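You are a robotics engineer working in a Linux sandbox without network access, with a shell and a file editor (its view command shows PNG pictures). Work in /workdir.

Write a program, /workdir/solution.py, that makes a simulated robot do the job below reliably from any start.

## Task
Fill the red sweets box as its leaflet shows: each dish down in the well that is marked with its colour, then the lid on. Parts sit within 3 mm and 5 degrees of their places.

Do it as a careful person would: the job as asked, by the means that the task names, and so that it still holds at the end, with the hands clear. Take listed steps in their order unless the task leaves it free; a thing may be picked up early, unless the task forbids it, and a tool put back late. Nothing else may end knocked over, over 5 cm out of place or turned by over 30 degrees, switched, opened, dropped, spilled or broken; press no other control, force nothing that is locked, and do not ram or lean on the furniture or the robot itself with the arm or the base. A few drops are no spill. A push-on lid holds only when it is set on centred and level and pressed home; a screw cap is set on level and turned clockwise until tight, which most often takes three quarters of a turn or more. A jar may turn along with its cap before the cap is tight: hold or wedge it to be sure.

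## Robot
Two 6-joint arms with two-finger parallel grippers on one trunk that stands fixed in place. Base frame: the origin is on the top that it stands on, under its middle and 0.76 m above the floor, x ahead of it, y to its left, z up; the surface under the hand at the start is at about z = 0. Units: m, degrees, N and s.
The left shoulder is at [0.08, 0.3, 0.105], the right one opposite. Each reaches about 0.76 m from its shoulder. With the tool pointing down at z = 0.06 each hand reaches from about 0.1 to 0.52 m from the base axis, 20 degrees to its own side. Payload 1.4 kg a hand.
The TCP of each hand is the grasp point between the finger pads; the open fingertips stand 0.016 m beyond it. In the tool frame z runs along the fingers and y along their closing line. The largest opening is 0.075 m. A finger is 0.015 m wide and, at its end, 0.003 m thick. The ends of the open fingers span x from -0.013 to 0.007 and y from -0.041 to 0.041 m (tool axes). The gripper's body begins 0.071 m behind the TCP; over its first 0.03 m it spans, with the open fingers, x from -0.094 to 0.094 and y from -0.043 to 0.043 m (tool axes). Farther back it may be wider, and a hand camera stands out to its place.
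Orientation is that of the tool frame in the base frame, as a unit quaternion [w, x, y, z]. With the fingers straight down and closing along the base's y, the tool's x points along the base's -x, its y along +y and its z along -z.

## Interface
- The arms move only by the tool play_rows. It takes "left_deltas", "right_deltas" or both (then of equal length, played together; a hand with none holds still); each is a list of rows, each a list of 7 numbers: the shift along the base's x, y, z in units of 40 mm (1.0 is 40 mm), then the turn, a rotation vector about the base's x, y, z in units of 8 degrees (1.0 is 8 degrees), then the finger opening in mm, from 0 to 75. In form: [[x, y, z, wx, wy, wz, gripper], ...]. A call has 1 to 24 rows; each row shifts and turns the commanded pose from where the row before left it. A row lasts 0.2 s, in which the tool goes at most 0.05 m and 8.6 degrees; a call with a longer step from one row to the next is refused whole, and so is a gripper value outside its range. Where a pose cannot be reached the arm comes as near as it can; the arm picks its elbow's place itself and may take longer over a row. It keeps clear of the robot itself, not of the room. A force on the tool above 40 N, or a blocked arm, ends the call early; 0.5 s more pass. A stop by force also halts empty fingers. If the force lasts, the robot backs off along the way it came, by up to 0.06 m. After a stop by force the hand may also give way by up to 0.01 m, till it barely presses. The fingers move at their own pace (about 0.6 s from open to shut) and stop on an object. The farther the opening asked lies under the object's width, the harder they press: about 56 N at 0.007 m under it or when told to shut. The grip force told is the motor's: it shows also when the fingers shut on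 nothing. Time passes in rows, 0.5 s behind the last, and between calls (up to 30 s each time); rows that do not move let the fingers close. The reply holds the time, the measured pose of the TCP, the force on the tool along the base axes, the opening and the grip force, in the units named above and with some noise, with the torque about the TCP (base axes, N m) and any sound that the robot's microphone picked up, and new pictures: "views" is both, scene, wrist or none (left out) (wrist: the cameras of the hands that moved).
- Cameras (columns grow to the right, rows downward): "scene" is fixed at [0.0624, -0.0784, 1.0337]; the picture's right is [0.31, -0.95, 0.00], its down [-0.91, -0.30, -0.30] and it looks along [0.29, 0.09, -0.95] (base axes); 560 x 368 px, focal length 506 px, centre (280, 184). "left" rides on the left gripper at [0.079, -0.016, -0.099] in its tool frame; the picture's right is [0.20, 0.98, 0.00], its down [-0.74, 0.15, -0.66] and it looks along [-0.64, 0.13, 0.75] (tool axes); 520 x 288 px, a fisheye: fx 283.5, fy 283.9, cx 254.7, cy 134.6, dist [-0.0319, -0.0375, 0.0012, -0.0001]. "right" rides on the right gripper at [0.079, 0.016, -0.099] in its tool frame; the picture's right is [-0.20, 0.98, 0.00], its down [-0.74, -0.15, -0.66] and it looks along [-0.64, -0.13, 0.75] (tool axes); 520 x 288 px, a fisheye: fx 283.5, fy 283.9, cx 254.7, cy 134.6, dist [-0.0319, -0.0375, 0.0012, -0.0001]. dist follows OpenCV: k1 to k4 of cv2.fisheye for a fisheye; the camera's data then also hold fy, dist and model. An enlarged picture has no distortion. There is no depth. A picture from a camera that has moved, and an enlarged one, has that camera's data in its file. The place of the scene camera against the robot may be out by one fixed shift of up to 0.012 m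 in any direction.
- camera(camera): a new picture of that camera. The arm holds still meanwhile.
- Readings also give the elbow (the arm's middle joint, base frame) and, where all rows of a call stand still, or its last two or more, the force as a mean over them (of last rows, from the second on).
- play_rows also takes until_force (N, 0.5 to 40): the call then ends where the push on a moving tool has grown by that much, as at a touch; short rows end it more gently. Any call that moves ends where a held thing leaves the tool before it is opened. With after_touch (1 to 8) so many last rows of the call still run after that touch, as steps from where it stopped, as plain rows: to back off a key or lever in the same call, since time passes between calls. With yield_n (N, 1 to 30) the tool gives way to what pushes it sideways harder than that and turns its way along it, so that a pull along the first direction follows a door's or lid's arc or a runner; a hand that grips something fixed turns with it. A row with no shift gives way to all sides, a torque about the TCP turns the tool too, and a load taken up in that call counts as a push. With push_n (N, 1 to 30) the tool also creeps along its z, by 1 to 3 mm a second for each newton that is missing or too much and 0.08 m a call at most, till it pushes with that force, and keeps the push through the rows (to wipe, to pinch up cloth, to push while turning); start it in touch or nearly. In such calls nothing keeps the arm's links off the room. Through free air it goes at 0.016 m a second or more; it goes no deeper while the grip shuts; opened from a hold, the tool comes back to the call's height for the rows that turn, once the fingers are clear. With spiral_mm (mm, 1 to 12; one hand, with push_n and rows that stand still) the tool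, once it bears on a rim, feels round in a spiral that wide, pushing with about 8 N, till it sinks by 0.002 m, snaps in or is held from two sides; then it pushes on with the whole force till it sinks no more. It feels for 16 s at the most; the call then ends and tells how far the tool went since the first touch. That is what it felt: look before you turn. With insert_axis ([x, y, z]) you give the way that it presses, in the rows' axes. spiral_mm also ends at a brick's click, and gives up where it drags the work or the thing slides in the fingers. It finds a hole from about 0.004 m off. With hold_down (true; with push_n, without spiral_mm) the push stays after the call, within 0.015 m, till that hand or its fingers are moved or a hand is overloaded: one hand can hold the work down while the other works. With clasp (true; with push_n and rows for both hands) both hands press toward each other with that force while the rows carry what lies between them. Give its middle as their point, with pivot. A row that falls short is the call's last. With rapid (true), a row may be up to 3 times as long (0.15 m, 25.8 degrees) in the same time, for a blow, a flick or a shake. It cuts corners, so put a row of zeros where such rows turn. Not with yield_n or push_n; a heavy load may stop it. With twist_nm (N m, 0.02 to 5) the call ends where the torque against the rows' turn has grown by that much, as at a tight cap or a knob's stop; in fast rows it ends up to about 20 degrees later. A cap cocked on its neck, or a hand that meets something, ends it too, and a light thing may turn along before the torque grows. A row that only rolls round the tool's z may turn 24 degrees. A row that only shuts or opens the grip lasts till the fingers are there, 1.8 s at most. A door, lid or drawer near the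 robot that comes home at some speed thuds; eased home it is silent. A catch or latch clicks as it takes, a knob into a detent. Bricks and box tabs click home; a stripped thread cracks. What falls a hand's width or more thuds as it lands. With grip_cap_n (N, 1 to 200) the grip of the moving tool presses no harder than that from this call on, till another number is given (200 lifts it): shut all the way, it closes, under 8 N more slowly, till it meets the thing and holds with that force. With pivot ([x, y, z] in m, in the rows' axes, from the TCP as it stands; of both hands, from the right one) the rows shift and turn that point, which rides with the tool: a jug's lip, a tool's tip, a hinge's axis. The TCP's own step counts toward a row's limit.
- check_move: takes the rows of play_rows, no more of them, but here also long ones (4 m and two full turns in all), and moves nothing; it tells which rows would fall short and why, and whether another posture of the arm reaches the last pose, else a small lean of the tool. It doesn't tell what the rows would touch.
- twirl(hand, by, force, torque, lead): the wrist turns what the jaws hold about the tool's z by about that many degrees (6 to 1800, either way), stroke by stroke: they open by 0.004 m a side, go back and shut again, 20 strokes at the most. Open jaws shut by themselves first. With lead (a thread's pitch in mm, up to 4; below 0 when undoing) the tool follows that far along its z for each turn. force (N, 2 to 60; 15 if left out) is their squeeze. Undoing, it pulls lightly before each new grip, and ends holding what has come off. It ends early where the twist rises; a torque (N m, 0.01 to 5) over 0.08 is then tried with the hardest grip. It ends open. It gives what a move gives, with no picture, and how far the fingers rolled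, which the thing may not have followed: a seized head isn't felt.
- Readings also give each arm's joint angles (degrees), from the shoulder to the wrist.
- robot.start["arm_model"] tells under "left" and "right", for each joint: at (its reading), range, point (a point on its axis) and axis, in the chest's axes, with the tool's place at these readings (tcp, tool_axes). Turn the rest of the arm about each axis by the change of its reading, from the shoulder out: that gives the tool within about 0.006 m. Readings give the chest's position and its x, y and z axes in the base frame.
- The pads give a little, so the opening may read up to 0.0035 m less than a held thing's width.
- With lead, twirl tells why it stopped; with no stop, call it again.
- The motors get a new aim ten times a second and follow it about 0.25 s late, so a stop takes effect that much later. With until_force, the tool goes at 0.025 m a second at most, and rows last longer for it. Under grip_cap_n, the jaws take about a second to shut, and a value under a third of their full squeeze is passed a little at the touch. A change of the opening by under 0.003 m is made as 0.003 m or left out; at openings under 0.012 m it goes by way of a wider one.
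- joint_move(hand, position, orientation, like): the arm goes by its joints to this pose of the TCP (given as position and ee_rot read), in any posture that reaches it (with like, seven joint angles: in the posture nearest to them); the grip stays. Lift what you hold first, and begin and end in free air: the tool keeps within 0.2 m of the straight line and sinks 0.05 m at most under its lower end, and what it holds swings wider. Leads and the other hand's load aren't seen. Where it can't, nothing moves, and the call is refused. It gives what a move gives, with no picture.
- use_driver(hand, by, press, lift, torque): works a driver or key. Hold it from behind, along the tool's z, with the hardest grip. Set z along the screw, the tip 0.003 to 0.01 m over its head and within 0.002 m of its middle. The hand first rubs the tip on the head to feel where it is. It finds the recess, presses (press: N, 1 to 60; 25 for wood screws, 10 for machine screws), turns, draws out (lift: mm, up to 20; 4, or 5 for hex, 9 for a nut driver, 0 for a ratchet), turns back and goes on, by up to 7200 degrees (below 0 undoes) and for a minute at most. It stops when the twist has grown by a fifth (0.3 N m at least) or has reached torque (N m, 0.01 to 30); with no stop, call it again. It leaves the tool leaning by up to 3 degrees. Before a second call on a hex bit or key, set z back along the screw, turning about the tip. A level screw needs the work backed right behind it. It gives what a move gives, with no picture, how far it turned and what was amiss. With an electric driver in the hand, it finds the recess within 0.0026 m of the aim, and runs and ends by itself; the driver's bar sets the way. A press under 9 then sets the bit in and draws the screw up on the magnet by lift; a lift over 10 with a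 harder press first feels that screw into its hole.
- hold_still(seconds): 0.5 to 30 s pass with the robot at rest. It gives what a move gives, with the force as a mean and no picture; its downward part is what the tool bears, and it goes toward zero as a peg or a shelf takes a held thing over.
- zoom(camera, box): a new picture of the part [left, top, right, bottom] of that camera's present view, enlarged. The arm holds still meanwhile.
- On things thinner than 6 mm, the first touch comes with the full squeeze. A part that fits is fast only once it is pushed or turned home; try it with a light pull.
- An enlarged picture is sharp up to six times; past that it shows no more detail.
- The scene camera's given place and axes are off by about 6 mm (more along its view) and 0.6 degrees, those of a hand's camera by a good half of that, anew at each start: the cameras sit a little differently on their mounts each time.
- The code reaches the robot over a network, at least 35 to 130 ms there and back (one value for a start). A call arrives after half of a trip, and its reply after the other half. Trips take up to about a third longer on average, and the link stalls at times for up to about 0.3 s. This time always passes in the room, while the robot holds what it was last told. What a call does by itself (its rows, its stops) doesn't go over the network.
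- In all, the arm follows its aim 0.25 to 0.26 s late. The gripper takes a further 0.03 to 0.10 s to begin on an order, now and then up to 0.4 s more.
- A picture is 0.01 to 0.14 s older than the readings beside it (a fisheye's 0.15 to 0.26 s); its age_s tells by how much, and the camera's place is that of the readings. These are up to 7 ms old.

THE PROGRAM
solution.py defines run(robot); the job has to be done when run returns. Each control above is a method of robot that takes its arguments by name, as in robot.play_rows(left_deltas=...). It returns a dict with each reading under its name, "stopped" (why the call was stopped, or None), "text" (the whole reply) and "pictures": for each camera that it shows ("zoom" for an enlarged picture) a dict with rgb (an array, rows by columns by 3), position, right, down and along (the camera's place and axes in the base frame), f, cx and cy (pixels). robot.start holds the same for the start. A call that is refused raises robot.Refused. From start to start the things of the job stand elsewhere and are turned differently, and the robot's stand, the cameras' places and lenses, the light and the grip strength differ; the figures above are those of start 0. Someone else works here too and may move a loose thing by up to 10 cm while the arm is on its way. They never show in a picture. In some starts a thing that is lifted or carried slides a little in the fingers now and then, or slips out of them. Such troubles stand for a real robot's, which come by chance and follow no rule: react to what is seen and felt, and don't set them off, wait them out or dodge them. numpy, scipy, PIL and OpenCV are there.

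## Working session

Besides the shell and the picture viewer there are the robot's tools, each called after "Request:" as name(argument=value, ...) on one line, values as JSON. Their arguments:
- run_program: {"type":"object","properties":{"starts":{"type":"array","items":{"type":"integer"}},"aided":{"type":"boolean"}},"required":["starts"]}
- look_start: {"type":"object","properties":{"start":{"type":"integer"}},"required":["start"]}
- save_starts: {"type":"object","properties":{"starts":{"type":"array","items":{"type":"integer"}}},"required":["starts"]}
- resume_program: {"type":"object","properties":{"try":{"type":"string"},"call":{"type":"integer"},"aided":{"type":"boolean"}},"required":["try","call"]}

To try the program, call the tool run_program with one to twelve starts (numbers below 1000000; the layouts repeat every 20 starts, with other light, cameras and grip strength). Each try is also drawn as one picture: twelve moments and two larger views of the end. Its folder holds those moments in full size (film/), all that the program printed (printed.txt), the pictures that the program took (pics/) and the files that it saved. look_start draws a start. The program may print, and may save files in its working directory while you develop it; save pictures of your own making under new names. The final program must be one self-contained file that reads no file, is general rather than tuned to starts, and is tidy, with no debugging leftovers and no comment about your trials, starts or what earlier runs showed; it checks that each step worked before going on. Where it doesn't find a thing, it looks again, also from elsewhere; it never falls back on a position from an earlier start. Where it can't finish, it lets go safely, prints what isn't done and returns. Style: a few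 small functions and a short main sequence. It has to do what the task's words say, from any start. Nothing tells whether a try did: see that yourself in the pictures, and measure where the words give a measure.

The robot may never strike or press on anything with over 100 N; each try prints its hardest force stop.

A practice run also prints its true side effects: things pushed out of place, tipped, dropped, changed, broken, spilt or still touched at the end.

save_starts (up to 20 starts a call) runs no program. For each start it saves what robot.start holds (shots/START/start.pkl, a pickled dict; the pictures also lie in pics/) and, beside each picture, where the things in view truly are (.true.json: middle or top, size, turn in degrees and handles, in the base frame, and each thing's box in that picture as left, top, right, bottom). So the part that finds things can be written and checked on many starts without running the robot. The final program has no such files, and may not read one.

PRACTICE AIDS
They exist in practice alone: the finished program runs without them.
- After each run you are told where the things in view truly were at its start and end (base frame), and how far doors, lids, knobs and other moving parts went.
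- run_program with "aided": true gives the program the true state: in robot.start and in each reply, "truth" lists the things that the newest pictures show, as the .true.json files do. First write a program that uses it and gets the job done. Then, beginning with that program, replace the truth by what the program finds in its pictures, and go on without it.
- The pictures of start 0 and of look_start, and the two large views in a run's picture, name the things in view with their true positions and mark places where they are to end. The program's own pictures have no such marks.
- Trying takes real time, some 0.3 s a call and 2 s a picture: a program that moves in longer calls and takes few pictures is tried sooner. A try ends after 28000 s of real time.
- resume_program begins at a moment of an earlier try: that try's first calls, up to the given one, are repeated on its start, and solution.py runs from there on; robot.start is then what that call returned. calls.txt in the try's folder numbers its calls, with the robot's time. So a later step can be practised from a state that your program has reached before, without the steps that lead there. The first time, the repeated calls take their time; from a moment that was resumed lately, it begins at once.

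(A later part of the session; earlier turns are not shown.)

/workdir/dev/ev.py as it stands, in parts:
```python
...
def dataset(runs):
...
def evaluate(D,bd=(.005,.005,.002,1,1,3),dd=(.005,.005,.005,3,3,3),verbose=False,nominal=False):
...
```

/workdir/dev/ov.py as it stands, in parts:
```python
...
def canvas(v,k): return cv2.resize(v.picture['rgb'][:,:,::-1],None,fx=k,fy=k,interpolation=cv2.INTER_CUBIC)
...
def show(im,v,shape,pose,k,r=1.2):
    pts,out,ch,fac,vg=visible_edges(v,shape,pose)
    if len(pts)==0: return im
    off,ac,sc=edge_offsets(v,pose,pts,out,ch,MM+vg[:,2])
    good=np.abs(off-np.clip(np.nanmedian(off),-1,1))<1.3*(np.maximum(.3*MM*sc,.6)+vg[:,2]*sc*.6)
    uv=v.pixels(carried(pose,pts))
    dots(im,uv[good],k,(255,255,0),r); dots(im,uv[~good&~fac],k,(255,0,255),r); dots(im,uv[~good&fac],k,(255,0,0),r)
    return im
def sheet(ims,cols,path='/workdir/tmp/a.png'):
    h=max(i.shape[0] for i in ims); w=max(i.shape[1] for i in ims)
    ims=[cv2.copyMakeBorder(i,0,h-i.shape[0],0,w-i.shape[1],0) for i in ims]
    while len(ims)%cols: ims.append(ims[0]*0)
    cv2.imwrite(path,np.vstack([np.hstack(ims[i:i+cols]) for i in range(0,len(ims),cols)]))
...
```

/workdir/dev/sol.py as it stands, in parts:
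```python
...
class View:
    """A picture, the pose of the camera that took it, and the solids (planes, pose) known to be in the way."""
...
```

```bash
cd /workdir; sed -n 758,780p dev/sol.py; cd dev; cat > t9.py <<'E'
from ev import *
D=dataset(['008_start1','008_start5'])
R=evaluate(D,verbose=True)
E
python3 t9.py
```

```text
def run(robot):
    job = Job(robot)
    for hand in job.hands:
        hand.find_camera()
    survey(job)
    study_box(job, job.hands[0])
    for part in (*job.dishes, job.lid):
        for _ in range(4):
            survey(job)
            if part.rest is None and part.pose is not None:
                bring(job, part)
    for hand in job.hands:
        hand.park()
    print("Not done:", [part.name for part in job.loose()[1:]])
008_start1 30 red True z65 [-0.3  0.2  1.  -0.3  0.8] 0.96 1.00 [-0.4  0.3] old [-1.2  1.8  0.4 -0.4  1.4]
008_start1 32 red True z62 [-0.1  0.7  0.6  0.3  0.9] 0.96 1.00 [-0.3  0.3] old [-1.   2.1  0.3  0.1  0.3]
008_start1 34 red True z60 [-0.2  0.8  0.7  0.4  1.4] 0.90 1.00 [0.2 0.4] old [-1.3  2.1  0.3  0.   0.5]
008_start1 36 red True z62 [-1.   1.1  0.5  0.4  1.3] 0.91 1.00 [0.5 0.3] old [-1.4  2.  -0.1 -0.1  0.5]
008_start1 38 red True z62 [-0.3  0.7  0.5 -0.   1.6] 0.97 1.00 [0.5 0.4] old [-1.2  1.4 -0.3 -0.9  0.3]
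008_start1 39 red True z62 [-0.5  0.7  0.6  0.   1.6] 0.97 1.00 [0.4 0.4] old [-1.2  1.4 -0.1 -0.9  0.3]
008_start1 41 red True z50 [-0.  -0.5  0.6 -0.7  0.6] 0.94 0.99 [-0.5  0.5] old [-2.5  1.3  5.2 -0.6  1.2]
008_start1 43 red True z47 [-0.1  0.3  0.1  0.1  0.8] 0.92 1.00 [-0.5  0.4] old [-2.6  2.5  4.7  0.2  0. ]
008_start1 45 red True z44 [ 0.7 -0.4  0.6  0.1  0.9] 0.94 0.99 [-0.5  0.3] old [-1.7  1.7  4.9  0.3  0.2]
008_start1 47 red True z44 [ 0.3 -0.2  0.3 -0.3  1. ] 0.97 0.98 [0.5 0.5] old [-1.9  1.8  4.4 -0.2  0.2]
008_start1 48 red True z44 [ 0.3 -0.4  0.4 -0.3  1.1] 0.98 0.97 [0.4 0.5] old [-2.   1.7  4.7 -0.2  0.1]
008_start1 50 red True z25 [ 0.6 -0.2  1.6 -0.4  1.1] 0.97 1.00 [-1.2  0.4] old [-1.4  1.7  4.3 -0.2  0.5]
008_start1 52 red True z23 [ 0.5 -0.6  1.5 -0.6  0.4] 0.98 1.00 [-0.8  0.6] old [-1.5  1.4  4.5 -0.4  0.2]
008_start1 54 red True z24 [-0.1 -0.5  0.2 -0.4  0.5] 0.98 1.00 [-0.4  0.5] old [-1.5  0.8  2.  -0.4  0.2]
008_start1 56 red True z25 [-0.4  0.2  0.5  0.1  0.4] 0.97 1.00 [-0.   0.6] old [-2.1  2.   3.2  0.2  0.2]
008_start1 58 red True z12 [-0.4  0.3  0.7  0.1  0.2] 0.96 0.99 [-0.8  0.4] old [-1.7  1.4  2.  -0.1  0.2]
008_start1 61 red False z12 [-0.7  0.5  0.9  0.1  0.3] 1.00 0.99 [1.6 0.3] old [-1.9  1.8  1.4  0.1  0.7]
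008_start1 84 white True z64 [1.6 1.4 0.8 0.5 1.6] 0.83 0.96 [0.9 1.1] old [ 0.6 -0.3  2.6  0.8  2.4]
008_start1 86 white True z60 [0.1 0.4 0.  0.9 0.9] 0.87 0.94 [1.3 1.4] old [-0.7 -1.1  2.1  1.   0.3]
008_start1 87 white True z60 [ 0.3 -0.2  0.  -0.3  1.1] 0.86 0.97 [1.2 1.1] old [-0.5 -1.3  1.5 -0.1  0.1]
008_start1 89 white True z46 [-0.1  0.1  0.5  1.1  1.6] 0.84 0.97 [1.9 0.7] old [-0.3 -2.2  1.7  0.8  1.2]
008_start1 91 white True z49 [ 0.5 -0.2 -0.1  0.2  0.6] 0.84 0.96 [1.9 0.9] old [ 0.1 -2.1  1.5  0.1  0.1]
008_start1 92 white True z49 [0.8 0.2 0.1 0.5 0.4] 0.84 0.97 [1.7 0.9] old [ 0.4 -1.9  1.4  0.3  0.1]
008_start1 94 white True z27 [ 1.3  5.2 -2.1  1.3  1.5] 0.77 0.95 [2.2 0.7] old [ 0.8 -1.3  1.3  0.3  0.6]
008_start1 96 white True z27 [ 1.6  5.4 -2.6  1.3  1.7] 0.79 0.94 [2.6 0.7] old [ 1.2 -1.   0.8  0.3  0.2]
008_start1 98 white True z27 [ 1.1  4.8 -2.   2.   1.5] 0.77 0.94 [2.2 0.8] old [ 0.6 -1.5  1.1  1.   0.1]
008_start1 100 white True z13 [-0.1  2.9 -1.9  1.   0.2] 0.95 0.92 [1.7 0.7] old [ 0.1 -0.9 -0.   0.7  0.3]
008_start1 103 white False z12 [-0.7  0.7 -0.3  0.7  0.7] 1.00 0.99 [2.4 1. ] old [-1.5  2.1  0.2  1.2  0.2]
008_start1 135 orange True z61 [-0.4 -2.  -0.5  0.3  3.3] 0.94 0.99 [3.2 0.7] old [-0.9  1.8  1.8  0.2  3.1]
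008_start1 137 orange True z61 [ 0.2 -1.2 -1.  -0.1  0.6] 0.90 0.96 [3.6 0.5] old [ 0.   1.8 -0.3  0.   0.5]
008_start1 139 orange True z61 [ 0.1 -0.7 -0.3  0.3  0.5] 0.89 0.97 [4.  0.3] old [-0.1  2.  -0.1  0.5  0.2]
008_start1 140 orange True z61 [ 0.1 -0.9 -0.2  0.5  0.6] 0.91 0.97 [3.8 0.5] old [-0.1  2.   0.7  0.7  0.3]
008_start1 142 orange True z49 [ 0.1 -2.2 -0.2  0.3  0.4] 0.96 0.97 [3.6 0.7] old [0.  0.8 1.1 0.4 0.5]
008_start1 144 orange True z50 [-0.7 -0.4 -0.9  1.   0.7] 0.92 0.97 [3.9 0.6] old [-0.9  2.3  0.1  1.1  0.1]
008_start1 145 orange True z50 [-0.6 -0.5 -1.   1.   0.7] 0.94 0.97 [3.8 0.6] old [-0.9  2.3  0.   1.1  0.1]
008_start1 147 orange True z28 [ 1.2 -1.6 -0.2  0.4  0.9] 0.94 0.94 [3.3 0.6] old [0.5 0.8 1.2 0.7 0.2]
008_start1 149 orange True z27 [-0.1 -1.1 -0.6  0.4  0.9] 0.91 0.94 [4.4 0.6] old [-0.7  1.3  0.8  0.7  0.2]
008_start1 151 orange True z13 [0.7 0.8 0.2 0.3 1.1] 0.99 0.95 [3.4 0.6] old [ 0.6  0.7 -0.1  0.9  0.4]
008_start1 154 orange False z12 [0.4 0.4 0.7 0.5 0.3] 1.00 0.97 [7.5 0.6] old [ 0.4  0.4 -0.2  0.9  1.6]
008_start1 179 green True z64 [ 1.1  0.9  0.9 -0.6  3.9] 0.79 0.98 [-0.8  0.6] old [-0.9  0.3  1.1  0.6  0.6]
008_start1 181 green True z61 [ 1.1  1.5  0.8 -0.8  4. ] 0.82 0.98 [-0.2  0.6] old [-1.   1.   1.   0.3  0.9]
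008_start1 183 green True z61 [ 1.   1.8  0.8 -0.3  4.5] 0.80 0.98 [-0.2  0.4] old [-1.3  1.2  1.4  0.8  0.1]
008_start1 184 green True z61 [ 0.9  1.6  1.3 -0.3  4.7] 0.81 0.98 [-0.3  0.5] old [-1.4  1.2  1.5  0.7  0.2]
008_start1 186 green True z51 [ 1.2  1.9 -1.1 -0.3  4.8] 0.81 0.98 [-0.6  0.3] old [-3.  -0.1  4.9  1.2  1.3]
008_start1 188 green True z43 [ 1.8  0.6 -0.1 -0.1  4.6] 0.82 0.99 [0.2 0.7] old [-2.6 -1.1  5.   1.4  0.8]
008_start1 190 green True z45 [ 1.4  1.7 -1.  -0.8  4.3] 0.82 0.99 [0.1 0.5] old [-2.8 -0.   4.4  0.5  0.3]
008_start1 191 green True z45 [ 1.6  1.5 -0.9 -0.7  4.2] 0.82 0.99 [-0.1  0.4] old [-2.7 -0.3  4.6  0.6  0.2]
008_start1 193 green True z25 [ 2.2  1.2 -2.1 -1.3  5.3] 0.85 0.98 [-0.4  0.4] old [-2.  -1.1  2.1 -0.7  2.3]
008_start1 195 green True z25 [-1.1  0.6 -0.4 -0.8  1. ] 0.88 0.96 [0.1 0.4] old [-3.5  0.2  2.1 -0.7  0.4]
008_start1 197 green True z25 [-0.3  0.2 -0.5 -0.5  1.1] 0.88 0.97 [0.1 0.4] old [-1.9 -0.6  2.3 -0.4  0.9]
008_start1 199 green True z26 [ 0.8 -1.  -0.6  0.2  0.4] 0.88 0.98 [0.4 0.6] old [-1.4 -1.4  1.9  0.1  0.2]
008_start1 201 green True z12 [ 0.9 -0.4  0.  -0.3  0.5] 0.92 0.96 [-0.4  0.4] old [-2.4 -0.2  2.4 -0.1  0.7]
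008_start1 204 green False z12 [-0.6 -0.4  0.9 -0.2  0.5] 1.00 0.98 [1.1 0.4] old [-4.3 -0.8  4.9  0.7  1.6]
008_start1 218 green True z68 [ 1.   1.2  1.3 -0.9  4.4] 0.81 0.99 [-1.1  0.7] old [-1.   1.   0.4  0.1  1.2]
008_start1 220 green True z62 [ 0.8  1.3  0.5 -0.1  4. ] 0.80 0.99 [-1.5  0.3] old [-2.5 -0.2  5.5  1.3  1.4]
008_start1 222 green True z55 [ 1.8  1.5  0.8 -0.3  4.5] 0.80 0.99 [-0.7  0.4] old [-2.  -0.2  5.8  1.   0.5]
008_start1 223 green True z55 [ 1.6  1.7  0.  -0.3  4.4] 0.81 0.98 [-0.4  0.4] old [-2.2 -0.1  5.5  1.   0.6]
008_start1 225 green True z45 [ 1.7  1.7 -0.3 -0.5  4.7] 0.81 0.98 [-0.4  0.3] old [-2.7 -0.1  5.   0.9  0.4]
008_start1 227 green True z45 [ 1.2  1.7 -1.2 -0.7  4.8] 0.82 0.97 [-0.5  0.3] old [-3.3 -0.4  4.7  0.8  0.4]
008_start1 228 green True z45 [ 1.7  1.4 -1.5 -0.7  4.8] 0.82 0.98 [-0.3  0.3] old [-2.9 -0.7  4.6  0.9  0.4]
008_start1 230 green True z25 [ 1.9  2.  -2.3 -0.6  4.7] 0.86 0.98 [-0.5  0.3] old [-2.2 -0.6  2.6  0.4  1.1]
008_start1 232 green True z23 [ 1.3  1.2 -1.5 -1.3  3.8] 0.86 0.98 [-0.1  0.3] old [-1.9 -1.4  2.8 -0.4  0.6]
008_start1 234 green True z25 [ 2.   2.1 -2.5 -0.9  3.3] 0.86 0.98 [-0.1  0.6] old [-2.1 -0.1  1.9 -0.1  0.4]
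008_start1 236 green True z27 [ 1.5  2.  -1.7 -0.9  2.9] 0.86 0.98 [-0.3  0.3] old [-2.8 -0.6  3.9  0.4  1.1]
008_start1 238 green True z25 [ 1.3  1.4 -2.3 -0.8  3.6] 0.85 0.97 [-0.2  0.2] old [-2.5 -1.2  2.7  0.2  0.3]
008_start1 240 green True z24 [ 0.3 -0.4 -0.3 -0.   1. ] 0.88 0.97 [-0.1  0.4] old [-2.2 -0.6  2.2  0.   0.5]
008_start1 261 green True z65 [ 0.5  0.8  0.3 -0.2  3.3] 0.80 0.97 [-0.6  0.5] old [-1.6  0.1  0.9  0.8  1. ]
008_start1 263 green True z62 [ 0.8  1.1  0.9 -0.1  3.9] 0.80 0.97 [-0.8  0.5] old [-1.5  0.3  1.8  1.   0.8]
008_start1 265 green True z59 [1.4 2.  1.  0.1 4.4] 0.80 0.97 [-0.6  0.4] old [-0.7  1.   1.8  0.9  0.2]
008_start1 267 green True z61 [ 0.8  1.9 -0.7 -0.3  4.5] 0.81 0.97 [-0.6  0.3] old [-1.6  0.7  1.   0.8  0.3]
008_start1 268 green True z61 [ 0.8  1.8 -0.3 -0.3  4.5] 0.81 0.97 [-0.6  0.3] old [-1.5  0.7  1.1  0.8  0.3]
008_start1 270 green True z49 [ 1.1  1.9  0.  -1.   4.7] 0.82 0.97 [-1.3  0.1] old [-3.1 -0.4  6.3  0.4  1.2]
008_start1 272 green True z43 [ 2.   1.1 -1.5 -0.7  4.7] 0.83 0.97 [0.2 0.3] old [-2.7 -1.2  4.9  0.9  0.5]
008_start1 274 green True z45 [ 1.5  1.  -1.  -0.2  4.3] 0.82 0.97 [-0.   0.3] old [-2.7 -1.1  4.7  1.1  0.1]
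008_start1 275 green True z45 [ 1.6  1.  -1.1 -0.3  4.4] 0.81 0.97 [-0.   0.4] old [-2.7 -1.1  4.7  1.2  0.1]
008_start1 277 green True z25 [ 2.2  1.  -2.  -0.8  4.9] 0.84 0.97 [-0.3  0.4] old [-1.9 -1.5  3.   0.1  1.4]
008_start1 279 green True z24 [-0.7 -0.7 -0.2 -0.   1.5] 0.87 0.99 [0.3 0.3] old [-2.2 -1.5  2.5 -0.1  1. ]
008_start1 281 green True z26 [-0.5 -0.3 -0.6  0.3  0.5] 0.88 0.99 [-0.3  0.3] old [-3.9 -0.9  3.6  1.2  1.4]
008_start1 283 green True z24 [ 1.4  1.9 -1.6 -0.5  3.9] 0.86 0.98 [0.3 0.3] old [-3.8 -0.7  4.2  0.9  0.5]
008_start1 285 green True z24 [-0.1 -0.4 -0.9 -0.1  2. ] 0.87 0.98 [0.  0.3] old [-2.1 -0.9  1.8 -0.2  1.5]
008_start1 287 green True z26 [ 0.1  0.   0.1 -0.4  1.3] 0.87 0.97 [-1.   0.8] old [-2.6 -0.2  2.9 -0.4  0.7]
008_start1 312 yellow True z52 [-1.5 -0.7  1.2 -0.4  5.1] 0.93 0.88 [5.8 1.1] old [-2.2  1.5  3.8  0.2  4.1]
008_start1 314 yellow True z57 [-0.4  0.6  1.5  0.2  1.8] 0.95 0.92 [6.4 1.1] old [-1.8  2.5  5.2  0.6  0.1]
008_start1 315 yellow True z57 [-0.1 -0.1  1.   0.2  1.9] 0.95 0.91 [6.8 1.1] old [-1.4  1.9  4.6  0.6  0.5]
008_start1 317 yellow True z46 [-0.5  0.   1.1 -0.4  2. ] 0.96 0.91 [6.5 1.2] old [-1.5  1.8  3.9  0.   0.5]
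008_start1 318 yellow True z46 [-0.6  0.   1.  -0.4  2. ] 0.96 0.89 [6.6 1.1] old [-1.6  1.8  3.9  0.   0.5]
008_start1 320 yellow True z24 [-0.2  0.4  1.5 -0.3  2.5] 0.98 0.86 [6.9 1.4] old [-0.6  1.9  4.   0.1  0.8]
008_start1 322 yellow True z22 [0.2 0.6 2.3 0.6 1.9] 0.98 0.85 [6.5 1.5] old [-0.3  2.1  4.9  1.   0.6]
008_start1 324 yellow True z24 [-0.2  0.   1.3  0.4  2. ] 0.98 0.87 [6.8 1.3] old [-0.6  1.5  3.8  0.9  0.6]
008_start1 326 yellow True z24 [0.3 0.7 1.2 0.4 1.3] 0.98 0.87 [6.8 1.4] old [-0.2  2.2  3.7  0.8  0.2]
008_start1 328 yellow True z13 [0.1 0.2 1.5 0.6 0.9] 1.00 0.83 [5.6 1.3] old [-0.2  1.7  3.7  1.   0.7]
008_start1 329 yellow True z13 [0.1 0.3 1.4 0.6 1. ] 1.00 0.82 [5.7 1.2] old [-0.2  1.7  3.8  1.   0.9]
008_start1 331 yellow True z19 [-0.4  0.6  0.6 -0.1  1.8] 0.99 0.89 [6.4 1.1] old [-0.4  2.2  3.2  0.5  0.5]
008_start1 333 yellow True z22 [-0.8  0.9  0.1  0.5  1.9] 0.98 0.89 [7.6 1.4] old [-1.   2.6  2.5  1.   0.7]
008_start1 335 yellow True z25 [-0.3  0.1  1.3  0.3  0.9] 0.97 0.89 [6.7 1.3] old [-0.4  1.6  4.2  0.8  0.8]
008_start1 337 yellow True z26 [-0.9  0.7  1.4  0.2  1.6] 0.97 0.89 [6.8 1.2] old [-0.9  2.3  4.3  0.8  0.1]
008_start1 339 yellow True z21 [-0.9  0.8  1.9  0.1  2.1] 0.98 0.88 [6.9 1.2] old [-0.9  2.3  4.6  0.7  0.7]
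008_start1 341 yellow True z24 [-0.6  0.6  1.9  0.4  1.2] 0.98 0.87 [6.9 1.3] old [-0.6  2.1  4.6  1.   0.3]
008_start1 343 yellow True z13 [-0.1  0.   1.2 -0.4  0.8] 1.00 0.85 [5.4 1.2] old [-0.2  1.5  3.7  0.1  0.7]
008_start1 344 yellow True z12 [-0.3  0.1  2.1 -0.4  0.7] 1.00 0.88 [5.7 1.2] old [-0.2  1.6  4.5  0.1  0.8]
008_start1 346 yellow True z19 [-0.4 -0.   1.3 -0.   1.6] 0.98 0.89 [7.3 1.1] old [-0.3  1.4  4.1  0.6  0.2]
008_start1 348 yellow True z23 [-0.6 -0.1  0.9  0.4  1.2] 0.98 0.88 [7.5 1.2] old [-0.7  1.6  3.5  1.   0.1]
008_start1 350 yellow True z24 [-0.1  0.1  1.4 -0.1  1.2] 0.97 0.89 [7.  1.2] old [-0.1  1.6  4.3  0.4  0.3]
008_start1 352 yellow True z26 [-0.3 -0.3  1.3  0.2  1. ] 0.97 0.89 [6.5 1.2] old [-0.5  1.4  3.9  0.8  0.5]
008_start1 354 yellow True z24 [-1.1  0.4  0.7 -0.5  1.8] 0.98 0.86 [6.8 1.3] old [-1.1  1.9  3.6  0.1  0.2]
008_start1 356 yellow True z13 [-0.1  0.7  1.3 -0.2  1.7] 1.00 0.84 [6.3 1.2] old [0.  2.1 3.9 0.4 0.7]
008_start1 376 yellow True z57 [-1.5  0.7  1.2 -0.2  1.6] 0.97 0.91 [6.8 1.1] old [-3.   2.2  5.   0.1  0.8]
008_start1 378 yellow True z57 [-1.3  1.  -0.1  0.4  2. ] 0.97 0.91 [7.6 1.2] old [-2.8  2.5  4.   0.6  0.3]
008_start1 380 yellow True z58 [-0.8  0.5 -1.5  0.4  2.4] 0.98 0.91 [9.8 1.1] old [-2.1  2.1  2.3  0.7  0.3]
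008_start1 382 yellow True z58 [-0.9  0.5  1.3 -0.1  2.4] 0.98 0.91 [7.5 1.2] old [-2.2  2.   4.9  0.2  0.4]
008_start1 383 yellow True z58 [-0.8  0.5  1.1 -0.1  2.3] 0.97 0.92 [7.5 1.2] old [-2.2  2.   4.8  0.2  0.4]
008_start1 385 yellow True z44 [-0.5  0.1  1.6 -0.1  2.3] 0.98 0.90 [7.9 1.2] old [-1.4  1.5  5.2  0.3  0.5]
008_start1 386 yellow True z45 [-1.5  0.   0.7 -0.1  2.5] 0.98 0.90 [7.9 1.3] old [-2.4  1.2  4.1  0.2  0.7]
008_start1 388 yellow True z23 [-0.1 -0.4  4.  -0.4  1.1] 0.99 0.79 [5.8 0.7] old [-0.6  2.   4.3  0.1  0.3]
008_start1 390 yellow True z26 [-0.5  0.5  1.9 -0.2  1.9] 0.99 0.89 [7.2 1.3] old [-0.7  1.8  5.   0.3  0.4]
008_start1 392 yellow True z20 [-0.  -0.7  3.2 -0.5  1.5] 1.00 0.82 [6.2 0.9] old [-0.4  1.2  4.6 -0.   0.3]
008_start1 394 yellow True z24 [-0.4  0.2  0.9  0.4  1.9] 0.99 0.89 [8.  1.4] old [-0.8  1.6  3.7  0.8  0.1]
008_start1 396 yellow True z13 [ 0.1 -0.6  3.2  0.4  0.9] 1.00 0.79 [5.4 0.8] old [-0.3  1.5  3.5  0.9  0.7]
008_start1 397 yellow True z13 [ 0.1 -0.5  3.   0.3  1. ] 1.00 0.78 [5.6 0.6] old [-0.2  2.   2.2  1.   1.2]
008_start1 399 yellow True z21 [ 0.1 -0.2  2.6  0.5  1.3] 0.99 0.78 [6.8 0.9] old [-0.5  1.8  3.9  1.   0.6]
008_start1 401 yellow True z26 [-0.3 -0.4  0.8  0.4  1.5] 0.99 0.86 [7.4 1.3] old [-0.6  0.9  3.8  0.8  1.1]
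008_start1 403 yellow True z23 [-1.2 -0.1  1.6 -0.6  1.8] 0.99 0.86 [7.2 1.1] old [-1.3  1.2  4.6 -0.1  0.4]
008_start1 405 yellow True z22 [-0.3 -0.7  1.9 -0.4  2.2] 1.00 0.88 [6.9 1.3] old [-0.5  0.6  4.8  0.   0.5]
008_start1 407 yellow True z25 [-1.2  0.5 -0.3 -0.4  2.1] 0.99 0.89 [8.  1.2] old [-1.5  1.9  2.5  0.   0.2]
008_start1 409 yellow True z13 [ 0.1 -0.3  3.3 -0.4  1.2] 1.00 0.82 [5.3 0.6] old [-0.3  1.8  3.8  0.2  1.1]
008_start1 410 yellow True z13 [-0.   0.   2.6 -0.3  1.5] 1.00 0.83 [5.7 0.8] old [-0.2  1.8  3.9  0.2  1.2]
008_start1 412 yellow True z16 [-0.5 -0.9  2.4 -0.3  1.8] 1.00 0.80 [6.5 0.5] old [-0.9  1.3  2.9  0.2  0.8]
008_start1 414 yellow True z24 [-1.3  0.7  1.  -0.4  2. ] 0.99 0.89 [7.6 1.3] old [-1.3  2.   3.8  0.1  0.6]
008_start1 416 yellow True z24 [-0.7 -0.4  1.2  0.4  1.8] 0.99 0.88 [7.9 1.4] old [-0.8  0.9  4.3  0.9  0.4]
008_start1 418 yellow True z25 [-1.1  0.5  1.4  0.4  1.8] 0.99 0.88 [7.3 1.3] old [-1.4  1.9  4.4  0.8  0.4]
008_start1 420 yellow True z23 [-1.2 -0.2  1.9  0.3  1.9] 0.99 0.89 [7.6 1.3] old [-1.4  1.1  4.8  0.8  0. ]
008_start1 422 yellow True z13 [-0.5 -0.4  3.5  0.2  0.9] 1.00 0.80 [5.3 0.6] old [-1.   1.8  3.8  0.7  1.3]
008_start1 446 yellow True z49 [-1.9 -0.3  1.2  0.3  5.6] 0.98 0.91 [7.4 1.3] old [-3.2  0.9  4.7  0.6  3.1]
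008_start1 448 yellow True z56 [-1.  -0.3 -0.4 -0.3  3.1] 0.98 0.91 [9.1 1.4] old [-2.5  1.5  3.7  0.   1.2]
008_start1 450 yellow True z58 [-1.5 -0.6  2.8 -0.4  2.1] 0.98 0.92 [6.6 1.4] old [-3.   1.3  6.6 -0.1  0.3]
< truncated lines 151-200 >
....99 [0.2 0.5] old [-1.1  1.2  0.3  0.1  0.4]
008_start5 43 red True z49 [0.2 0.2 0.2 0.1 0.3] 0.96 0.98 [0.1 0.5] old [-1.9  2.   4.1  0.2  1. ]
008_start5 45 red True z45 [ 0.5 -0.3  0.2 -0.2  0.5] 0.98 0.98 [0.5 0.5] old [-1.6  1.6  4.3 -0.2  0.2]
008_start5 46 red True z45 [-0.4 -0.6  0.4 -0.2  0.8] 0.99 0.98 [0.  0.6] old [-2.4  1.2  4.4 -0.1  0.1]
008_start5 48 red True z26 [-0.1 -0.1 -0.2 -0.3  0.8] 0.97 1.00 [-0.   0.5] old [-1.9  1.9  2.8 -0.1  0.3]
008_start5 50 red True z24 [-0.  -0.   0.5 -0.2  0.7] 0.97 1.00 [-0.4  0.6] old [-1.7  1.7  2.9 -0.1  0.6]
008_start5 52 red True z24 [ 0.5 -0.3  0.7 -0.7  0.3] 0.97 1.00 [-0.5  0.6] old [-1.5  1.7  3.6 -0.4  0.2]
008_start5 54 red True z25 [ 0.1  0.2  0.1 -0.   0.1] 0.97 1.00 [0.1 0.7] old [-1.8  2.1  2.9  0.2  0.3]
008_start5 56 red True z12 [-0.3  0.5  0.8 -0.1  0. ] 0.96 0.99 [-0.7  0.6] old [-1.6  1.3  1.9 -0.2  0.1]
008_start5 59 red False z12 [-0.5  0.5  0.5 -0.1  0.3] 1.00 1.00 [0.3 0.5] old [-1.3  1.4  0.9 -0.3  0.9]
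008_start5 73 white True z54 [-1.   4.1  3.2  0.1  2.6] 0.93 0.97 [0.4 1. ] old [-2.5  9.  11.4 -0.8  1.2]
008_start5 75 white True z48 [ 0.1  1.6  3.2 -0.7  0.8] 0.92 0.99 [-0.7  1.5] old [ 1.   4.4  6.5 -0.6  0.7]
008_start5 77 white True z56 [-0.3  1.4  1.5 -0.1  0.2] 0.91 1.00 [0.1 1.2] old [ 0.6  3.1  3.8 -0.2  0.5]
008_start5 79 white True z57 [-0.3  1.3  2.1 -0.1  0.7] 0.94 1.00 [0.4 1.3] old [ 0.6  3.6  5.1 -0.1  0.3]
008_start5 80 white True z57 [-0.2  1.2  2.1 -0.1  0.6] 0.94 0.99 [0.4 1.3] old [ 0.7  3.4  5.  -0.1  0.4]
008_start5 82 white True z48 [-0.4  1.3  1.5 -0.1  0.6] 0.96 1.00 [-0.1  1.3] old [0.3 5.9 4.8 0.4 1.2]
008_start5 84 white True z45 [ 0.1  0.9  1.2 -0.2  0.8] 0.92 1.00 [-0.2  1.2] old [1.1 5.5 4.  0.2 0.4]
008_start5 86 white True z46 [-0.1  1.6  1.  -0.6  1.2] 0.93 0.99 [0.2 1.4] old [ 0.7  5.6  3.4 -0.1  0.3]
008_start5 87 white True z46 [-0.1  1.7  1.2 -0.5  1.1] 0.93 0.99 [0.1 1.3] old [ 0.7  5.9  3.8 -0.   0.2]
008_start5 89 white True z23 [ 0.5  1.   1.3 -0.7  1.5] 0.97 0.96 [0.3 1.5] old [0.7 4.6 4.  0.  0.7]
008_start5 91 white True z23 [ 0.2  1.4  0.9 -0.7  1. ] 0.97 0.97 [0.7 1.5] old [0.5 5.7 4.2 0.2 0.5]
008_start5 93 white True z26 [-0.1  1.3  0.7 -0.   0.7] 0.96 0.95 [0.  1.6] old [0.8 5.4 3.4 0.6 0.6]
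008_start5 95 white True z23 [-0.2  1.   1.1 -0.6  1.1] 0.96 0.96 [0.7 1.5] old [0.3 5.3 4.3 0.3 0.2]
008_start5 97 white True z25 [-1.   1.5  0.2 -0.8  0.6] 0.93 0.99 [0.6 1.5] old [-0.5  5.3  2.3 -0.2  0.5]
008_start5 99 white True z16 [-0.1  0.4  0.  -0.6  0.7] 0.97 0.92 [0.4 1.5] old [0.3 4.4 2.2 0.2 0.4]
008_start5 100 white True z16 [-0.1  0.4 -0.  -0.6  0.7] 0.97 0.95 [0.4 1.6] old [0.5 4.6 2.6 0.2 0.4]
008_start5 102 white True z25 [0.1 0.4 1.1 0.1 0.1] 0.95 0.97 [0.5 1.4] old [1.1 4.9 4.4 0.7 1. ]
008_start5 104 white True z24 [0.8 0.7 2.1 0.2 0.8] 0.96 0.97 [0.1 1.3] old [1.6 7.1 7.8 1.3 0.6]
008_start5 106 white True z23 [-0.2  0.3  0.1  0.1  1.2] 0.97 0.95 [-0.1  1.6] old [0.4 4.8 3.2 0.9 0.7]
008_start5 108 white True z22 [0.1 0.6 0.6 0.1 0.8] 0.97 0.97 [0.7 1.5] old [0.7 5.  4.  1.  0.7]
008_start5 110 white True z25 [0.3 1.5 0.3 0.2 0.5] 0.97 0.97 [-0.   1.4] old [0.7 5.5 3.2 1.  0.2]
008_start5 112 white True z12 [ 0.1  0.8  0.7 -0.6  1. ] 0.97 0.90 [-0.1  1.5] old [ 0.5  4.6  2.6 -0.   0.9]
008_start5 115 white False z12 [ 0.2  1.9  2.2 -0.2  0.2] 1.00 1.00 [0.1 1.2] old [ 1.   3.7  4.2 -0.5  0.7]
008_start5 128 white True z62 [-0.2  1.   0.2  0.1  0.6] 0.95 1.00 [0.3 1.3] old [0.5 3.9 3.3 0.2 0.4]
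008_start5 130 white True z58 [-0.2  0.7  0.7  0.1  0.5] 0.92 0.99 [0.2 1.2] old [0.7 4.8 2.9 0.4 1.1]
008_start5 132 white True z59 [ 0.5  1.   0.6 -0.5  0.6] 0.93 1.00 [0.1 1.3] old [ 1.3  4.6  1.5 -0.1  0.5]
008_start5 134 white True z58 [ 0.3  1.   1.  -0.6  0.6] 0.92 1.00 [0.9 1.3] old [ 1.   4.8  2.6 -0.   0.2]
008_start5 136 white True z61 [ 0.1  0.5  0.8 -0.6  0.5] 0.91 0.97 [0.5 1.1] old [ 1.2  3.2  4.  -0.6  1. ]
008_start5 138 white True z57 [-0.1  0.5  0.6 -0.1  0.5] 0.90 1.00 [0.6 1.4] old [0.4 6.  4.3 0.5 0.8]
008_start5 140 white True z60 [-0.2  0.8  0.7 -0.1  0.5] 0.93 1.00 [0.1 1.3] old [ 0.5  3.4  3.9 -0.   0.2]
008_start5 162 white True z61 [ 0.3  0.3  0.8 -0.   0.5] 0.89 0.99 [-0.1  1.2] old [ 1.2  2.7  3.9 -0.   0.1]
008_start5 164 white True z55 [0.  1.9 1.7 0.1 1. ] 0.91 0.98 [0.8 1.3] old [0.9 6.4 5.1 0.5 0.3]
008_start5 166 white True z60 [-0.2  1.4  0.6 -0.2  0.8] 0.89 0.98 [0.3 1.2] old [ 1.2  2.4  2.8 -0.6  0.8]
008_start5 168 white True z56 [-0.3  1.3  1.4 -0.   0.6] 0.89 0.98 [1.1 1.3] old [0.6 5.6 4.  0.3 0.6]
008_start5 170 white True z61 [-0.1  0.8  0.8  0.2  0.5] 0.91 1.00 [0.1 1.3] old [0.6 3.3 4.  0.2 1.1]
008_start5 172 white True z57 [ 0.3  1.5  1.6 -0.5  0.5] 0.91 0.99 [0.3 1.3] old [ 1.3  3.9  4.8 -0.4  0.3]
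008_start5 173 white True z57 [ 0.3  1.5  1.6 -0.4  0.4] 0.91 0.99 [0.3 1.3] old [ 1.3  3.9  4.7 -0.4  0.3]
008_start5 175 white True z44 [-0.2  1.2  1.6 -0.3  0.8] 0.91 0.98 [0.1 1.5] old [0.6 5.6 4.5 0.1 1. ]
008_start5 177 white True z48 [ 0.2  1.2  0.6 -0.2  0.4] 0.89 1.00 [-0.   1.4] old [1.1 5.7 3.5 0.3 0.8]
008_start5 179 white True z47 [-0.1  0.4  0.5 -0.4  1.2] 0.91 1.00 [-0.   1.4] old [0.7 5.6 4.4 0.2 0.4]
008_start5 181 white True z45 [ 0.2  0.5  0.8 -0.5  1.6] 0.92 1.00 [0.  1.5] old [1.2 5.6 4.5 0.  0.3]
008_start5 182 white True z45 [ 0.2  0.5  0.7 -0.5  1.5] 0.93 1.00 [0.1 1.4] old [1.1 5.6 4.6 0.1 0.3]
008_start5 184 white True z23 [ 0.3  0.   0.3 -0.8  1.4] 0.93 0.94 [0.5 1.7] old [ 1.1  4.6  3.5 -0.1  0.8]
008_start5 186 white True z23 [ 0.   0.2 -0.1 -0.8  1.1] 0.92 0.93 [0.5 1.8] old [ 0.8  4.9  3.1 -0.   0.4]
008_start5 188 white True z25 [ 0.7 -0.3 -0.3 -0.9  0.6] 0.92 0.99 [0.7 1.7] old [ 1.3  4.7  3.4 -0.1  0.3]
008_start5 190 white True z24 [ 0.4  0.2 -0.1 -0.7  0.7] 0.93 0.94 [0.5 1.6] old [ 1.2  4.8  3.1 -0.   0.1]
008_start5 192 white True z22 [ 0.1  0.3  0.1 -0.6  1.3] 0.91 0.95 [0.1 1.7] old [1.  5.3 3.3 0.1 1.1]
008_start5 193 white True z22 [ 0.1  0.3  0.2 -0.6  1.2] 0.91 0.95 [0.2 1.6] old [ 1.2  4.9  3.1 -0.   1.3]
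008_start5 195 white True z24 [ 0.4  0.6  0.1 -0.6  1. ] 0.94 0.94 [0.4 1.5] old [0.8 4.5 2.6 0.1 1.1]
008_start5 197 white True z25 [ 0.4  0.9  0.2 -0.9  0.8] 0.94 0.94 [0.3 1.7] old [ 1.2  5.2  3.3 -0.2  0.2]
008_start5 199 white True z25 [-0.9  0.6  0.3 -0.8  0.9] 0.94 0.94 [0.6 1.6] old [-0.1  5.   3.4 -0.1  0.3]
008_start5 201 white True z24 [ 0.4  0.2 -0.1 -0.7  1. ] 0.93 0.95 [-0.1  1.7] old [1.  5.1 3.2 0.1 0.3]
008_start5 202 white True z24 [ 0.3  0.4  0.  -0.6  1. ] 0.93 0.95 [0.  1.6] old [1.  4.9 3.2 0.1 0.2]
008_start5 204 white True z23 [ 0.4  0.8 -0.1 -0.6  0.9] 0.92 0.95 [0.3 1.6] old [1.  5.5 3.1 0.1 0.3]
008_start5 206 white True z23 [-0.4  0.9 -0.1 -0.6  0.7] 0.92 0.95 [0.8 1.7] old [0.2 5.2 2.8 0.  0.1]
008_start5 208 white True z24 [ 0.   0.3  0.  -0.8  0.7] 0.93 0.94 [0.8 1.7] old [0.5 4.8 3.1 0.  0.2]
008_start5 210 white True z27 [-0.5  0.6 -1.3 -0.9  0.6] 0.93 0.95 [1.1 1.6] old [0.  5.5 2.2 0.  0.3]
008_start5 212 white True z23 [-0.1 -0.1  0.4 -0.8  0.6] 0.91 0.93 [0.3 1.5] old [0.7 4.9 3.6 0.1 0.3]
008_start5 299 orange True z66 [ 0.7 -1.3  0.3  0.4  1.3] 0.88 0.84 [-0.1  0.6] old [ 0.6  0.7 -0.5  0.6  1.3]
008_start5 301 orange True z63 [ 0.3 -0.6 -0.9 -0.2  0.7] 0.88 0.84 [-0.4  0.5] old [ 0.4  1.4 -0.9 -0.   0.4]
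008_start5 302 orange True z63 [ 0.5 -1.  -0.6 -0.1  0.6] 0.90 0.86 [-0.8  0.5] old [ 0.6  1.1 -0.5  0.   0.4]
008_start5 304 orange True z49 [ 0.1 -1.2 -0.1 -0.1  1.2] 0.88 0.85 [-0.1  0.6] old [0.3 0.8 0.4 0.1 0.7]
008_start5 306 orange True z50 [ 0.6 -1.5 -0.7 -0.1  0.9] 0.88 0.83 [-0.1  0.5] old [ 0.6  0.6 -0.2  0.1  0.1]
008_start5 307 orange True z50 [ 0.6 -1.4 -0.8 -0.1  0.9] 0.88 0.83 [-0.1  0.5] old [ 0.7  0.4 -0.3  0.1  0.1]
008_start5 309 orange True z29 [ 0.6 -0.5 -1.4  0.2  0.8] 0.90 0.79 [0.  0.4] old [ 0.5  1.2 -0.1  0.6  0.3]
008_start5 311 orange True z28 [ 0.2 -0.9 -0.9 -0.4  0.9] 0.91 0.81 [0.3 0.4] old [0.  0.9 0.5 0.  0.3]
008_start5 313 orange True z13 [ 0.6  2.2  0.9 -0.6  2.1] 0.96 0.85 [-0.3  0.5] old [ 0.5  0.3 -0.3  0.3  0.2]
008_start5 316 orange False z12 [ 0.4  0.6  0.7 -0.3  0.4] 1.00 0.84 [1.  0.4] old [0.2 0.6 0.6 0.1 1.1]
008_start5 407 yellow True z62 [ 0.6 -0.5  1.  -0.1  1.2] 0.89 0.93 [1.8 0.8] old [0.7 1.  3.6 0.1 1. ]
008_start5 409 yellow True z60 [ 0.7  0.1  0.1 -0.2  0.4] 0.89 0.92 [1.5 0.7] old [ 0.5  1.3  2.8 -0.2  0.7]
008_start5 411 yellow True z59 [ 0.1 -0.7  0.3 -0.   1.1] 0.89 0.90 [1.4 0.7] old [0.  1.  2.9 0.2 0.5]
008_start5 412 yellow True z59 [ 0.1 -0.7  0.3 -0.   1.1] 0.89 0.90 [1.4 0.7] old [0.1 1.1 2.9 0.2 0.6]
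008_start5 414 yellow True z45 [ 0.6 -0.5  0.1 -0.3  1. ] 0.90 0.88 [1.6 0.8] old [ 0.3  0.6  3.2 -0.4  0.4]
008_start5 416 yellow True z47 [0.4 0.1 0.6 0.2 0.9] 0.90 0.88 [1.8 0.5] old [ 0.1  1.1  4.  -0.   0.4]
008_start5 417 yellow True z47 [0.4 0.  0.8 0.2 0.8] 0.90 0.87 [1.6 0.6] old [-0.1  1.   4.3 -0.1  0.6]
008_start5 419 yellow True z26 [-0.1 -0.6 -0.2  0.2  1.7] 0.91 0.85 [1.3 0.5] old [ 0.1  0.8  2.4 -0.   0.5]
008_start5 421 yellow True z22 [ 0.1 -1.2  0.3  0.   2.2] 0.91 0.82 [1.6 0.7] old [ 0.3  0.7  3.4 -0.1  0.2]
008_start5 423 yellow True z25 [ 0.4 -1.1  0.6  0.2  1.7] 0.91 0.84 [2.1 0.5] old [ 0.6  0.3  3.  -0.   0.2]
008_start5 425 yellow True z12 [ 1.  -0.   0.9 -0.1  0.8] 0.96 0.84 [1.  0.5] old [ 1.4  0.9  2.8 -0.2  0.4]
008_start5 428 yellow False z12 [-0.3  0.2  1.6 -0.3  1.8] 1.00 0.92 [1.2 0.9] old [ 0.3  0.7  4.4 -0.1  0.4]
008_start5 445 yellow True z58 [ 0.1 -1.   1.2 -0.3  1.5] 0.92 0.91 [1.7 1. ] old [ 0.1  0.6  3.6 -0.1  1.1]
008_start5 447 yellow True z58 [ 0.3 -0.   0.4 -0.2  0.5] 0.92 0.87 [1.8 1.1] old [-0.4  1.3  3.1 -0.2  0.4]
008_start5 449 yellow True z61 [-0.9  0.   0.9 -0.3  0.9] 0.92 0.91 [1.5 1.1] old [-1.8  1.2  4.5 -0.3  0.7]
008_start5 451 yellow True z58 [-0.2 -0.   1.   0.1  1.3] 0.92 0.89 [1.2 1.1] old [-1.5  1.   4.6 -0.   0.4]
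008_start5 452 yellow True z58 [-0.3  0.1  0.1  0.1  1.3] 0.92 0.90 [1.8 1.1] old [-1.2  1.1  3.5  0.1  0.1]
008_start5 454 yellow True z44 [0.4 0.  0.7 0.2 1.6] 0.94 0.87 [1.5 0.9] old [-0.3  0.9  3.6  0.1  0.6]
008_start5 456 yellow True z47 [ 0.9 -2.3  2.5  0.   1.3] 0.93 0.88 [0.6 1.3] old [ 0.1 -0.9  5.7  0.1  0.4]
008_start5 458 yellow True z45 [-0.2  0.2  1.1  0.1  1.7] 0.94 0.87 [1.3 1. ] old [-0.6  1.4  3.5  0.2  0.9]
008_start5 460 yellow True z45 [ 0.3 -0.9  1.4 -0.1  0.7] 0.93 0.86 [1.7 1.2] old [-0.4  0.4  3.9 -0.1  0.7]
008_start5 461 yellow True z45 [ 0.2 -0.5  1.3 -0.1  0.9] 0.93 0.88 [1.9 1.2] old [-0.4  0.7  3.9 -0.1  0.5]
008_start5 463 yellow True z27 [ 0.1 -0.7  1.6 -0.3  0.8] 0.95 0.84 [0.7 1.3] old [-0.4  0.5  4.2 -0.3  0.7]
008_start5 465 yellow True z23 [ 1.6 -0.6  2.3  0.2  1.4] 0.95 0.84 [0.8 1.3] old [1.2 0.4 5.  0.1 0.3]
008_start5 488 yellow True z62 [-0.2 -0.1  0.3 -0.1  2. ] 0.93 0.90 [1.8 0.9] old [-1.5  1.1  4.  -0.2  0.7]
008_start5 490 yellow True z58 [ 0.2 -0.6  0.6  0.2  2. ] 0.93 0.89 [1.6 1.1] old [-0.7  0.7  3.7  0.2  0.8]
008_start5 491 yellow True z58 [ 0.2 -0.7  0.5  0.2  2. ] 0.93 0.89 [1.6 1.1] old [-0.8  0.7  3.8  0.2  0.8]
008_start5 493 yellow True z44 [-0.2 -0.8  1.   0.2  1.3] 0.95 0.88 [1.6 1.1] old [-0.8  0.5  4.   0.2  0.1]
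008_start5 495 yellow True z45 [-0.1 -1.   1.5  0.2  1.2] 0.94 0.87 [1.6 1.2] old [-0.8  0.3  4.4  0.2  0. ]
008_start5 496 yellow True z45 [-0.1 -1.1  1.6  0.2  1.1] 0.94 0.87 [1.5 1.3] old [-0.8  0.3  4.4  0.2  0.1]
008_start5 498 yellow True z26 [ 0.1 -0.3  0.4 -0.1  1.1] 0.96 0.88 [1.4 1. ] old [-0.3  0.7  3.  -0.2  0.3]
008_start5 523 yellow True z62 [0.5 0.2 0.6 0.  2.4] 0.93 0.91 [2.  0.7] old [-1.   0.4  3.8 -0.1  0.6]
008_start5 525 yellow True z59 [1.  0.2 0.4 0.  1.8] 0.93 0.94 [1.5 0.8] old [-1.9 -0.6  3.8 -0.7  1.2]
008_start5 527 yellow True z58 [ 0.5 -1.5  2.3 -0.5  2. ] 0.93 0.96 [1.7 0.9] old [-2.2 -2.4  5.8 -1.2  0.9]
008_start5 529 yellow True z57 [ 0.6 -0.1  0.5 -0.2  2.8] 0.93 0.95 [1.6 0.9] old [-0.7 -0.   4.4 -0.4  0.6]
008_start5 531 yellow True z56 [-0.  -0.4  0.5 -0.4  2.3] 0.93 0.95 [2. 1.] old [-1.  -0.1  3.9 -0.5  0.6]
008_start5 533 yellow True z57 [0.1 0.5 1.2 0.  2.6] 0.93 0.92 [1.9 1. ] old [-1.   0.6  4.2 -0.1  0.7]
008_start5 534 yellow True z57 [0.1 0.4 1.  0.  2.7] 0.93 0.91 [1.9 0.9] old [-1.   0.5  4.1 -0.1  0.9]
008_start5 536 yellow True z46 [ 0.5  0.7  1.4 -0.3  2.4] 0.95 0.91 [1.8 0.8] old [-0.3  0.9  3.9 -0.4  0.9]
008_start5 537 yellow True z46 [ 0.4  0.8  0.9 -0.3  2.3] 0.95 0.92 [2.4 0.9] old [-0.4  0.9  3.5 -0.4  0.7]
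008_start5 539 yellow True z26 [ 0.2 -0.2  0.7  0.3  1. ] 0.96 0.88 [1.3 0.7] old [-1.  -0.8  3.7 -0.5  1.9]
008_start5 541 yellow True z25 [-0.6  0.7  0.3 -0.3  2.9] 0.96 0.88 [1.4 0.7] old [-1.1  0.1  3.8 -0.9  0.5]
008_start5 543 yellow True z24 [-0.2  0.2  0.2 -0.2  2.9] 0.96 0.88 [1.7 0.7] old [-0.7 -0.7  4.3 -1.   0.5]
008_start5 545 yellow True z23 [-0.5 -0.5  1.6 -0.1  3.2] 0.96 0.86 [1.8 0.9] old [-0.9 -1.4  5.3 -0.9  0.2]
008_start5 547 yellow True z16 [-0.5  0.1  0.9  0.1  2.4] 0.98 0.84 [1.4 0.8] old [-0.4 -0.2  3.9 -0.3  0.8]
008_start5 548 yellow True z16 [-0.6  0.1  1.   0.1  2.4] 0.98 0.84 [1.5 0.9] old [-0.5 -0.1  3.9 -0.4  1. ]
008_start5 550 yellow True z20 [ 0.  -0.7  0.4 -0.3  4.2] 0.96 0.83 [2.3 0.7] old [-0.2 -1.4  4.  -1.   0.9]
008_start5 552 yellow True z23 [-0.  -1.5  0.7  0.1  3.7] 0.96 0.85 [2.5 0.5] old [-0.1 -1.6  4.1 -0.4  1.3]
008_start5 554 yellow True z26 [ 0.1  0.5  1.2 -0.3  2.8] 0.96 0.87 [1.8 0.8] old [-0.1  0.4  4.4 -0.6  0.7]
008_start5 556 yellow True z23 [0.1 0.6 1.2 0.2 2.2] 0.96 0.90 [1.2 0.6] old [-0.6  0.1  4.5 -0.5  0.9]
008_start5 558 yellow True z24 [ 0.1 -0.1  1.2  0.2  2.8] 0.96 0.89 [1.5 0.7] old [-0.4 -0.4  4.2 -0.3  0.3]
008_start5 560 yellow True z22 [-0.5  0.3  0.9 -0.4  3.2] 0.97 0.85 [2.3 0.6] old [-0.6  0.3  4.  -0.7  0.8]
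008_start5 580 brown True z64 [-1.8  1.2  0.8 -0.6  3.3] 0.92 0.99 [1.7 0.1] old [ 0.1  1.  -1.6  0.2  2.8]
008_start5 582 brown True z61 [-1.2  1.8  1.4 -0.5  1. ] 0.91 0.98 [2.9 0.2] old [ 0.5  1.6 -0.9  0.2  0.6]
008_start5 584 brown True z65 [-0.8  1.7 -0.1 -0.1  0.6] 0.91 0.98 [2.9 0.3] old [ 1.2  1.6 -3.1  0.8  0.2]
008_start5 585 brown True z65 [-0.4  1.   1.1 -0.   0.7] 0.91 0.97 [1.7 0.3] old [ 1.4  1.  -1.4  0.7  0.4]
008_start5 587 brown True z51 [-0.5  0.6  0.2 -0.   0.4] 0.92 0.98 [2.8 0.2] old [ 1.3  0.5 -1.9  0.7  0.3]
008_start5 588 brown True z50 [-0.5  0.7  1.  -0.1  0.4] 0.92 0.98 [3.  0.2] old [ 1.2  0.6 -1.1  0.7  0.3]
008_start5 590 brown True z31 [-0.8  0.6 -0.4 -0.6  0.4] 0.93 0.97 [2.5 0.2] old [ 0.7  0.8 -2.   0.1  0.4]
008_start5 592 brown True z29 [-1.   0.8  0.8 -0.7  0.3] 0.95 0.98 [2.1 0.1] old [ 0.5  0.9 -0.5  0.1  0.3]
008_start5 594 brown True z13 [-0.6  0.5  0.8 -0.4  0.4] 0.97 0.95 [1.9 0. ] old [ 0.6  0.8 -0.2  0.2  0.6]
008_start5 597 brown False z12 [-0.4 -0.1  0.4 -0.5  0.3] 1.00 0.97 [2.2 0.1] old [-1.1 -0.1  2.3 -0.3  1. ]
rms xy 1.32 max 5.64 z 1.33 max 4.0 yaw 0.46 | old xy 2.86 z 3.64 | shares min 0.77 0.78 mean 0.94 0.93
```

View /workdir/start0/pics/000_scene.png

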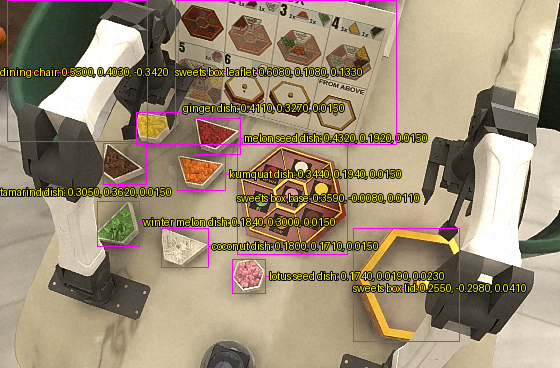

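```bash
cd /workdir/dev; cat > t10.py <<'E'
from ev import *
D=dataset(['008_start1','008_start5'])
sel=[d for d in D if (d['run'][-1],d['n']) in (('1',96),('1',193),('1',388),('5',550))]
R=evaluate(sel,verbose=True)
ims=[]
for d in sel:
    v=View(d['pic']); v.pose=d['vpose']; v.screens=list(d['fingers'])+[(pl,d['p2']) for pl in d['B'].screens]
    k=1.5; im=canvas(v,k); show(im,v,OUTER_DISH,d['p1'],k,1.1)
    v.screens=list(d['fingers'])+[(pl,d['p1']) for pl in OUTER_DISH.screens]
    show(im,v,d['B'],d['p2'],k,.8); ims.append(im)
sheet(ims,2)
E
python3 t10.py
```

```text
008_start1 96 white True z27 [ 1.6  5.4 -2.6  1.3  1.7] 0.79 0.94 [2.6 0.7] old [ 1.2 -1.   0.8  0.3  0.2]
008_start1 193 green True z25 [ 2.2  1.2 -2.1 -1.3  5.3] 0.85 0.98 [-0.4  0.4] old [-2.  -1.1  2.1 -0.7  2.3]
008_start1 388 yellow True z23 [-0.1 -0.4  4.  -0.4  1.1] 0.99 0.79 [5.8 0.7] old [-0.6  2.   4.3  0.1  0.3]
008_start5 550 yellow True z20 [ 0.  -0.7  0.4 -0.3  4.2] 0.96 0.83 [2.3 0.7] old [-0.2 -1.4  4.  -1.   0.9]
rms xy 3.13 max 5.64 z 2.61 max 4.0 yaw 0.97 | old xy 1.88 z 3.17 | shares min 0.79 0.79 mean 0.90 0.88
```

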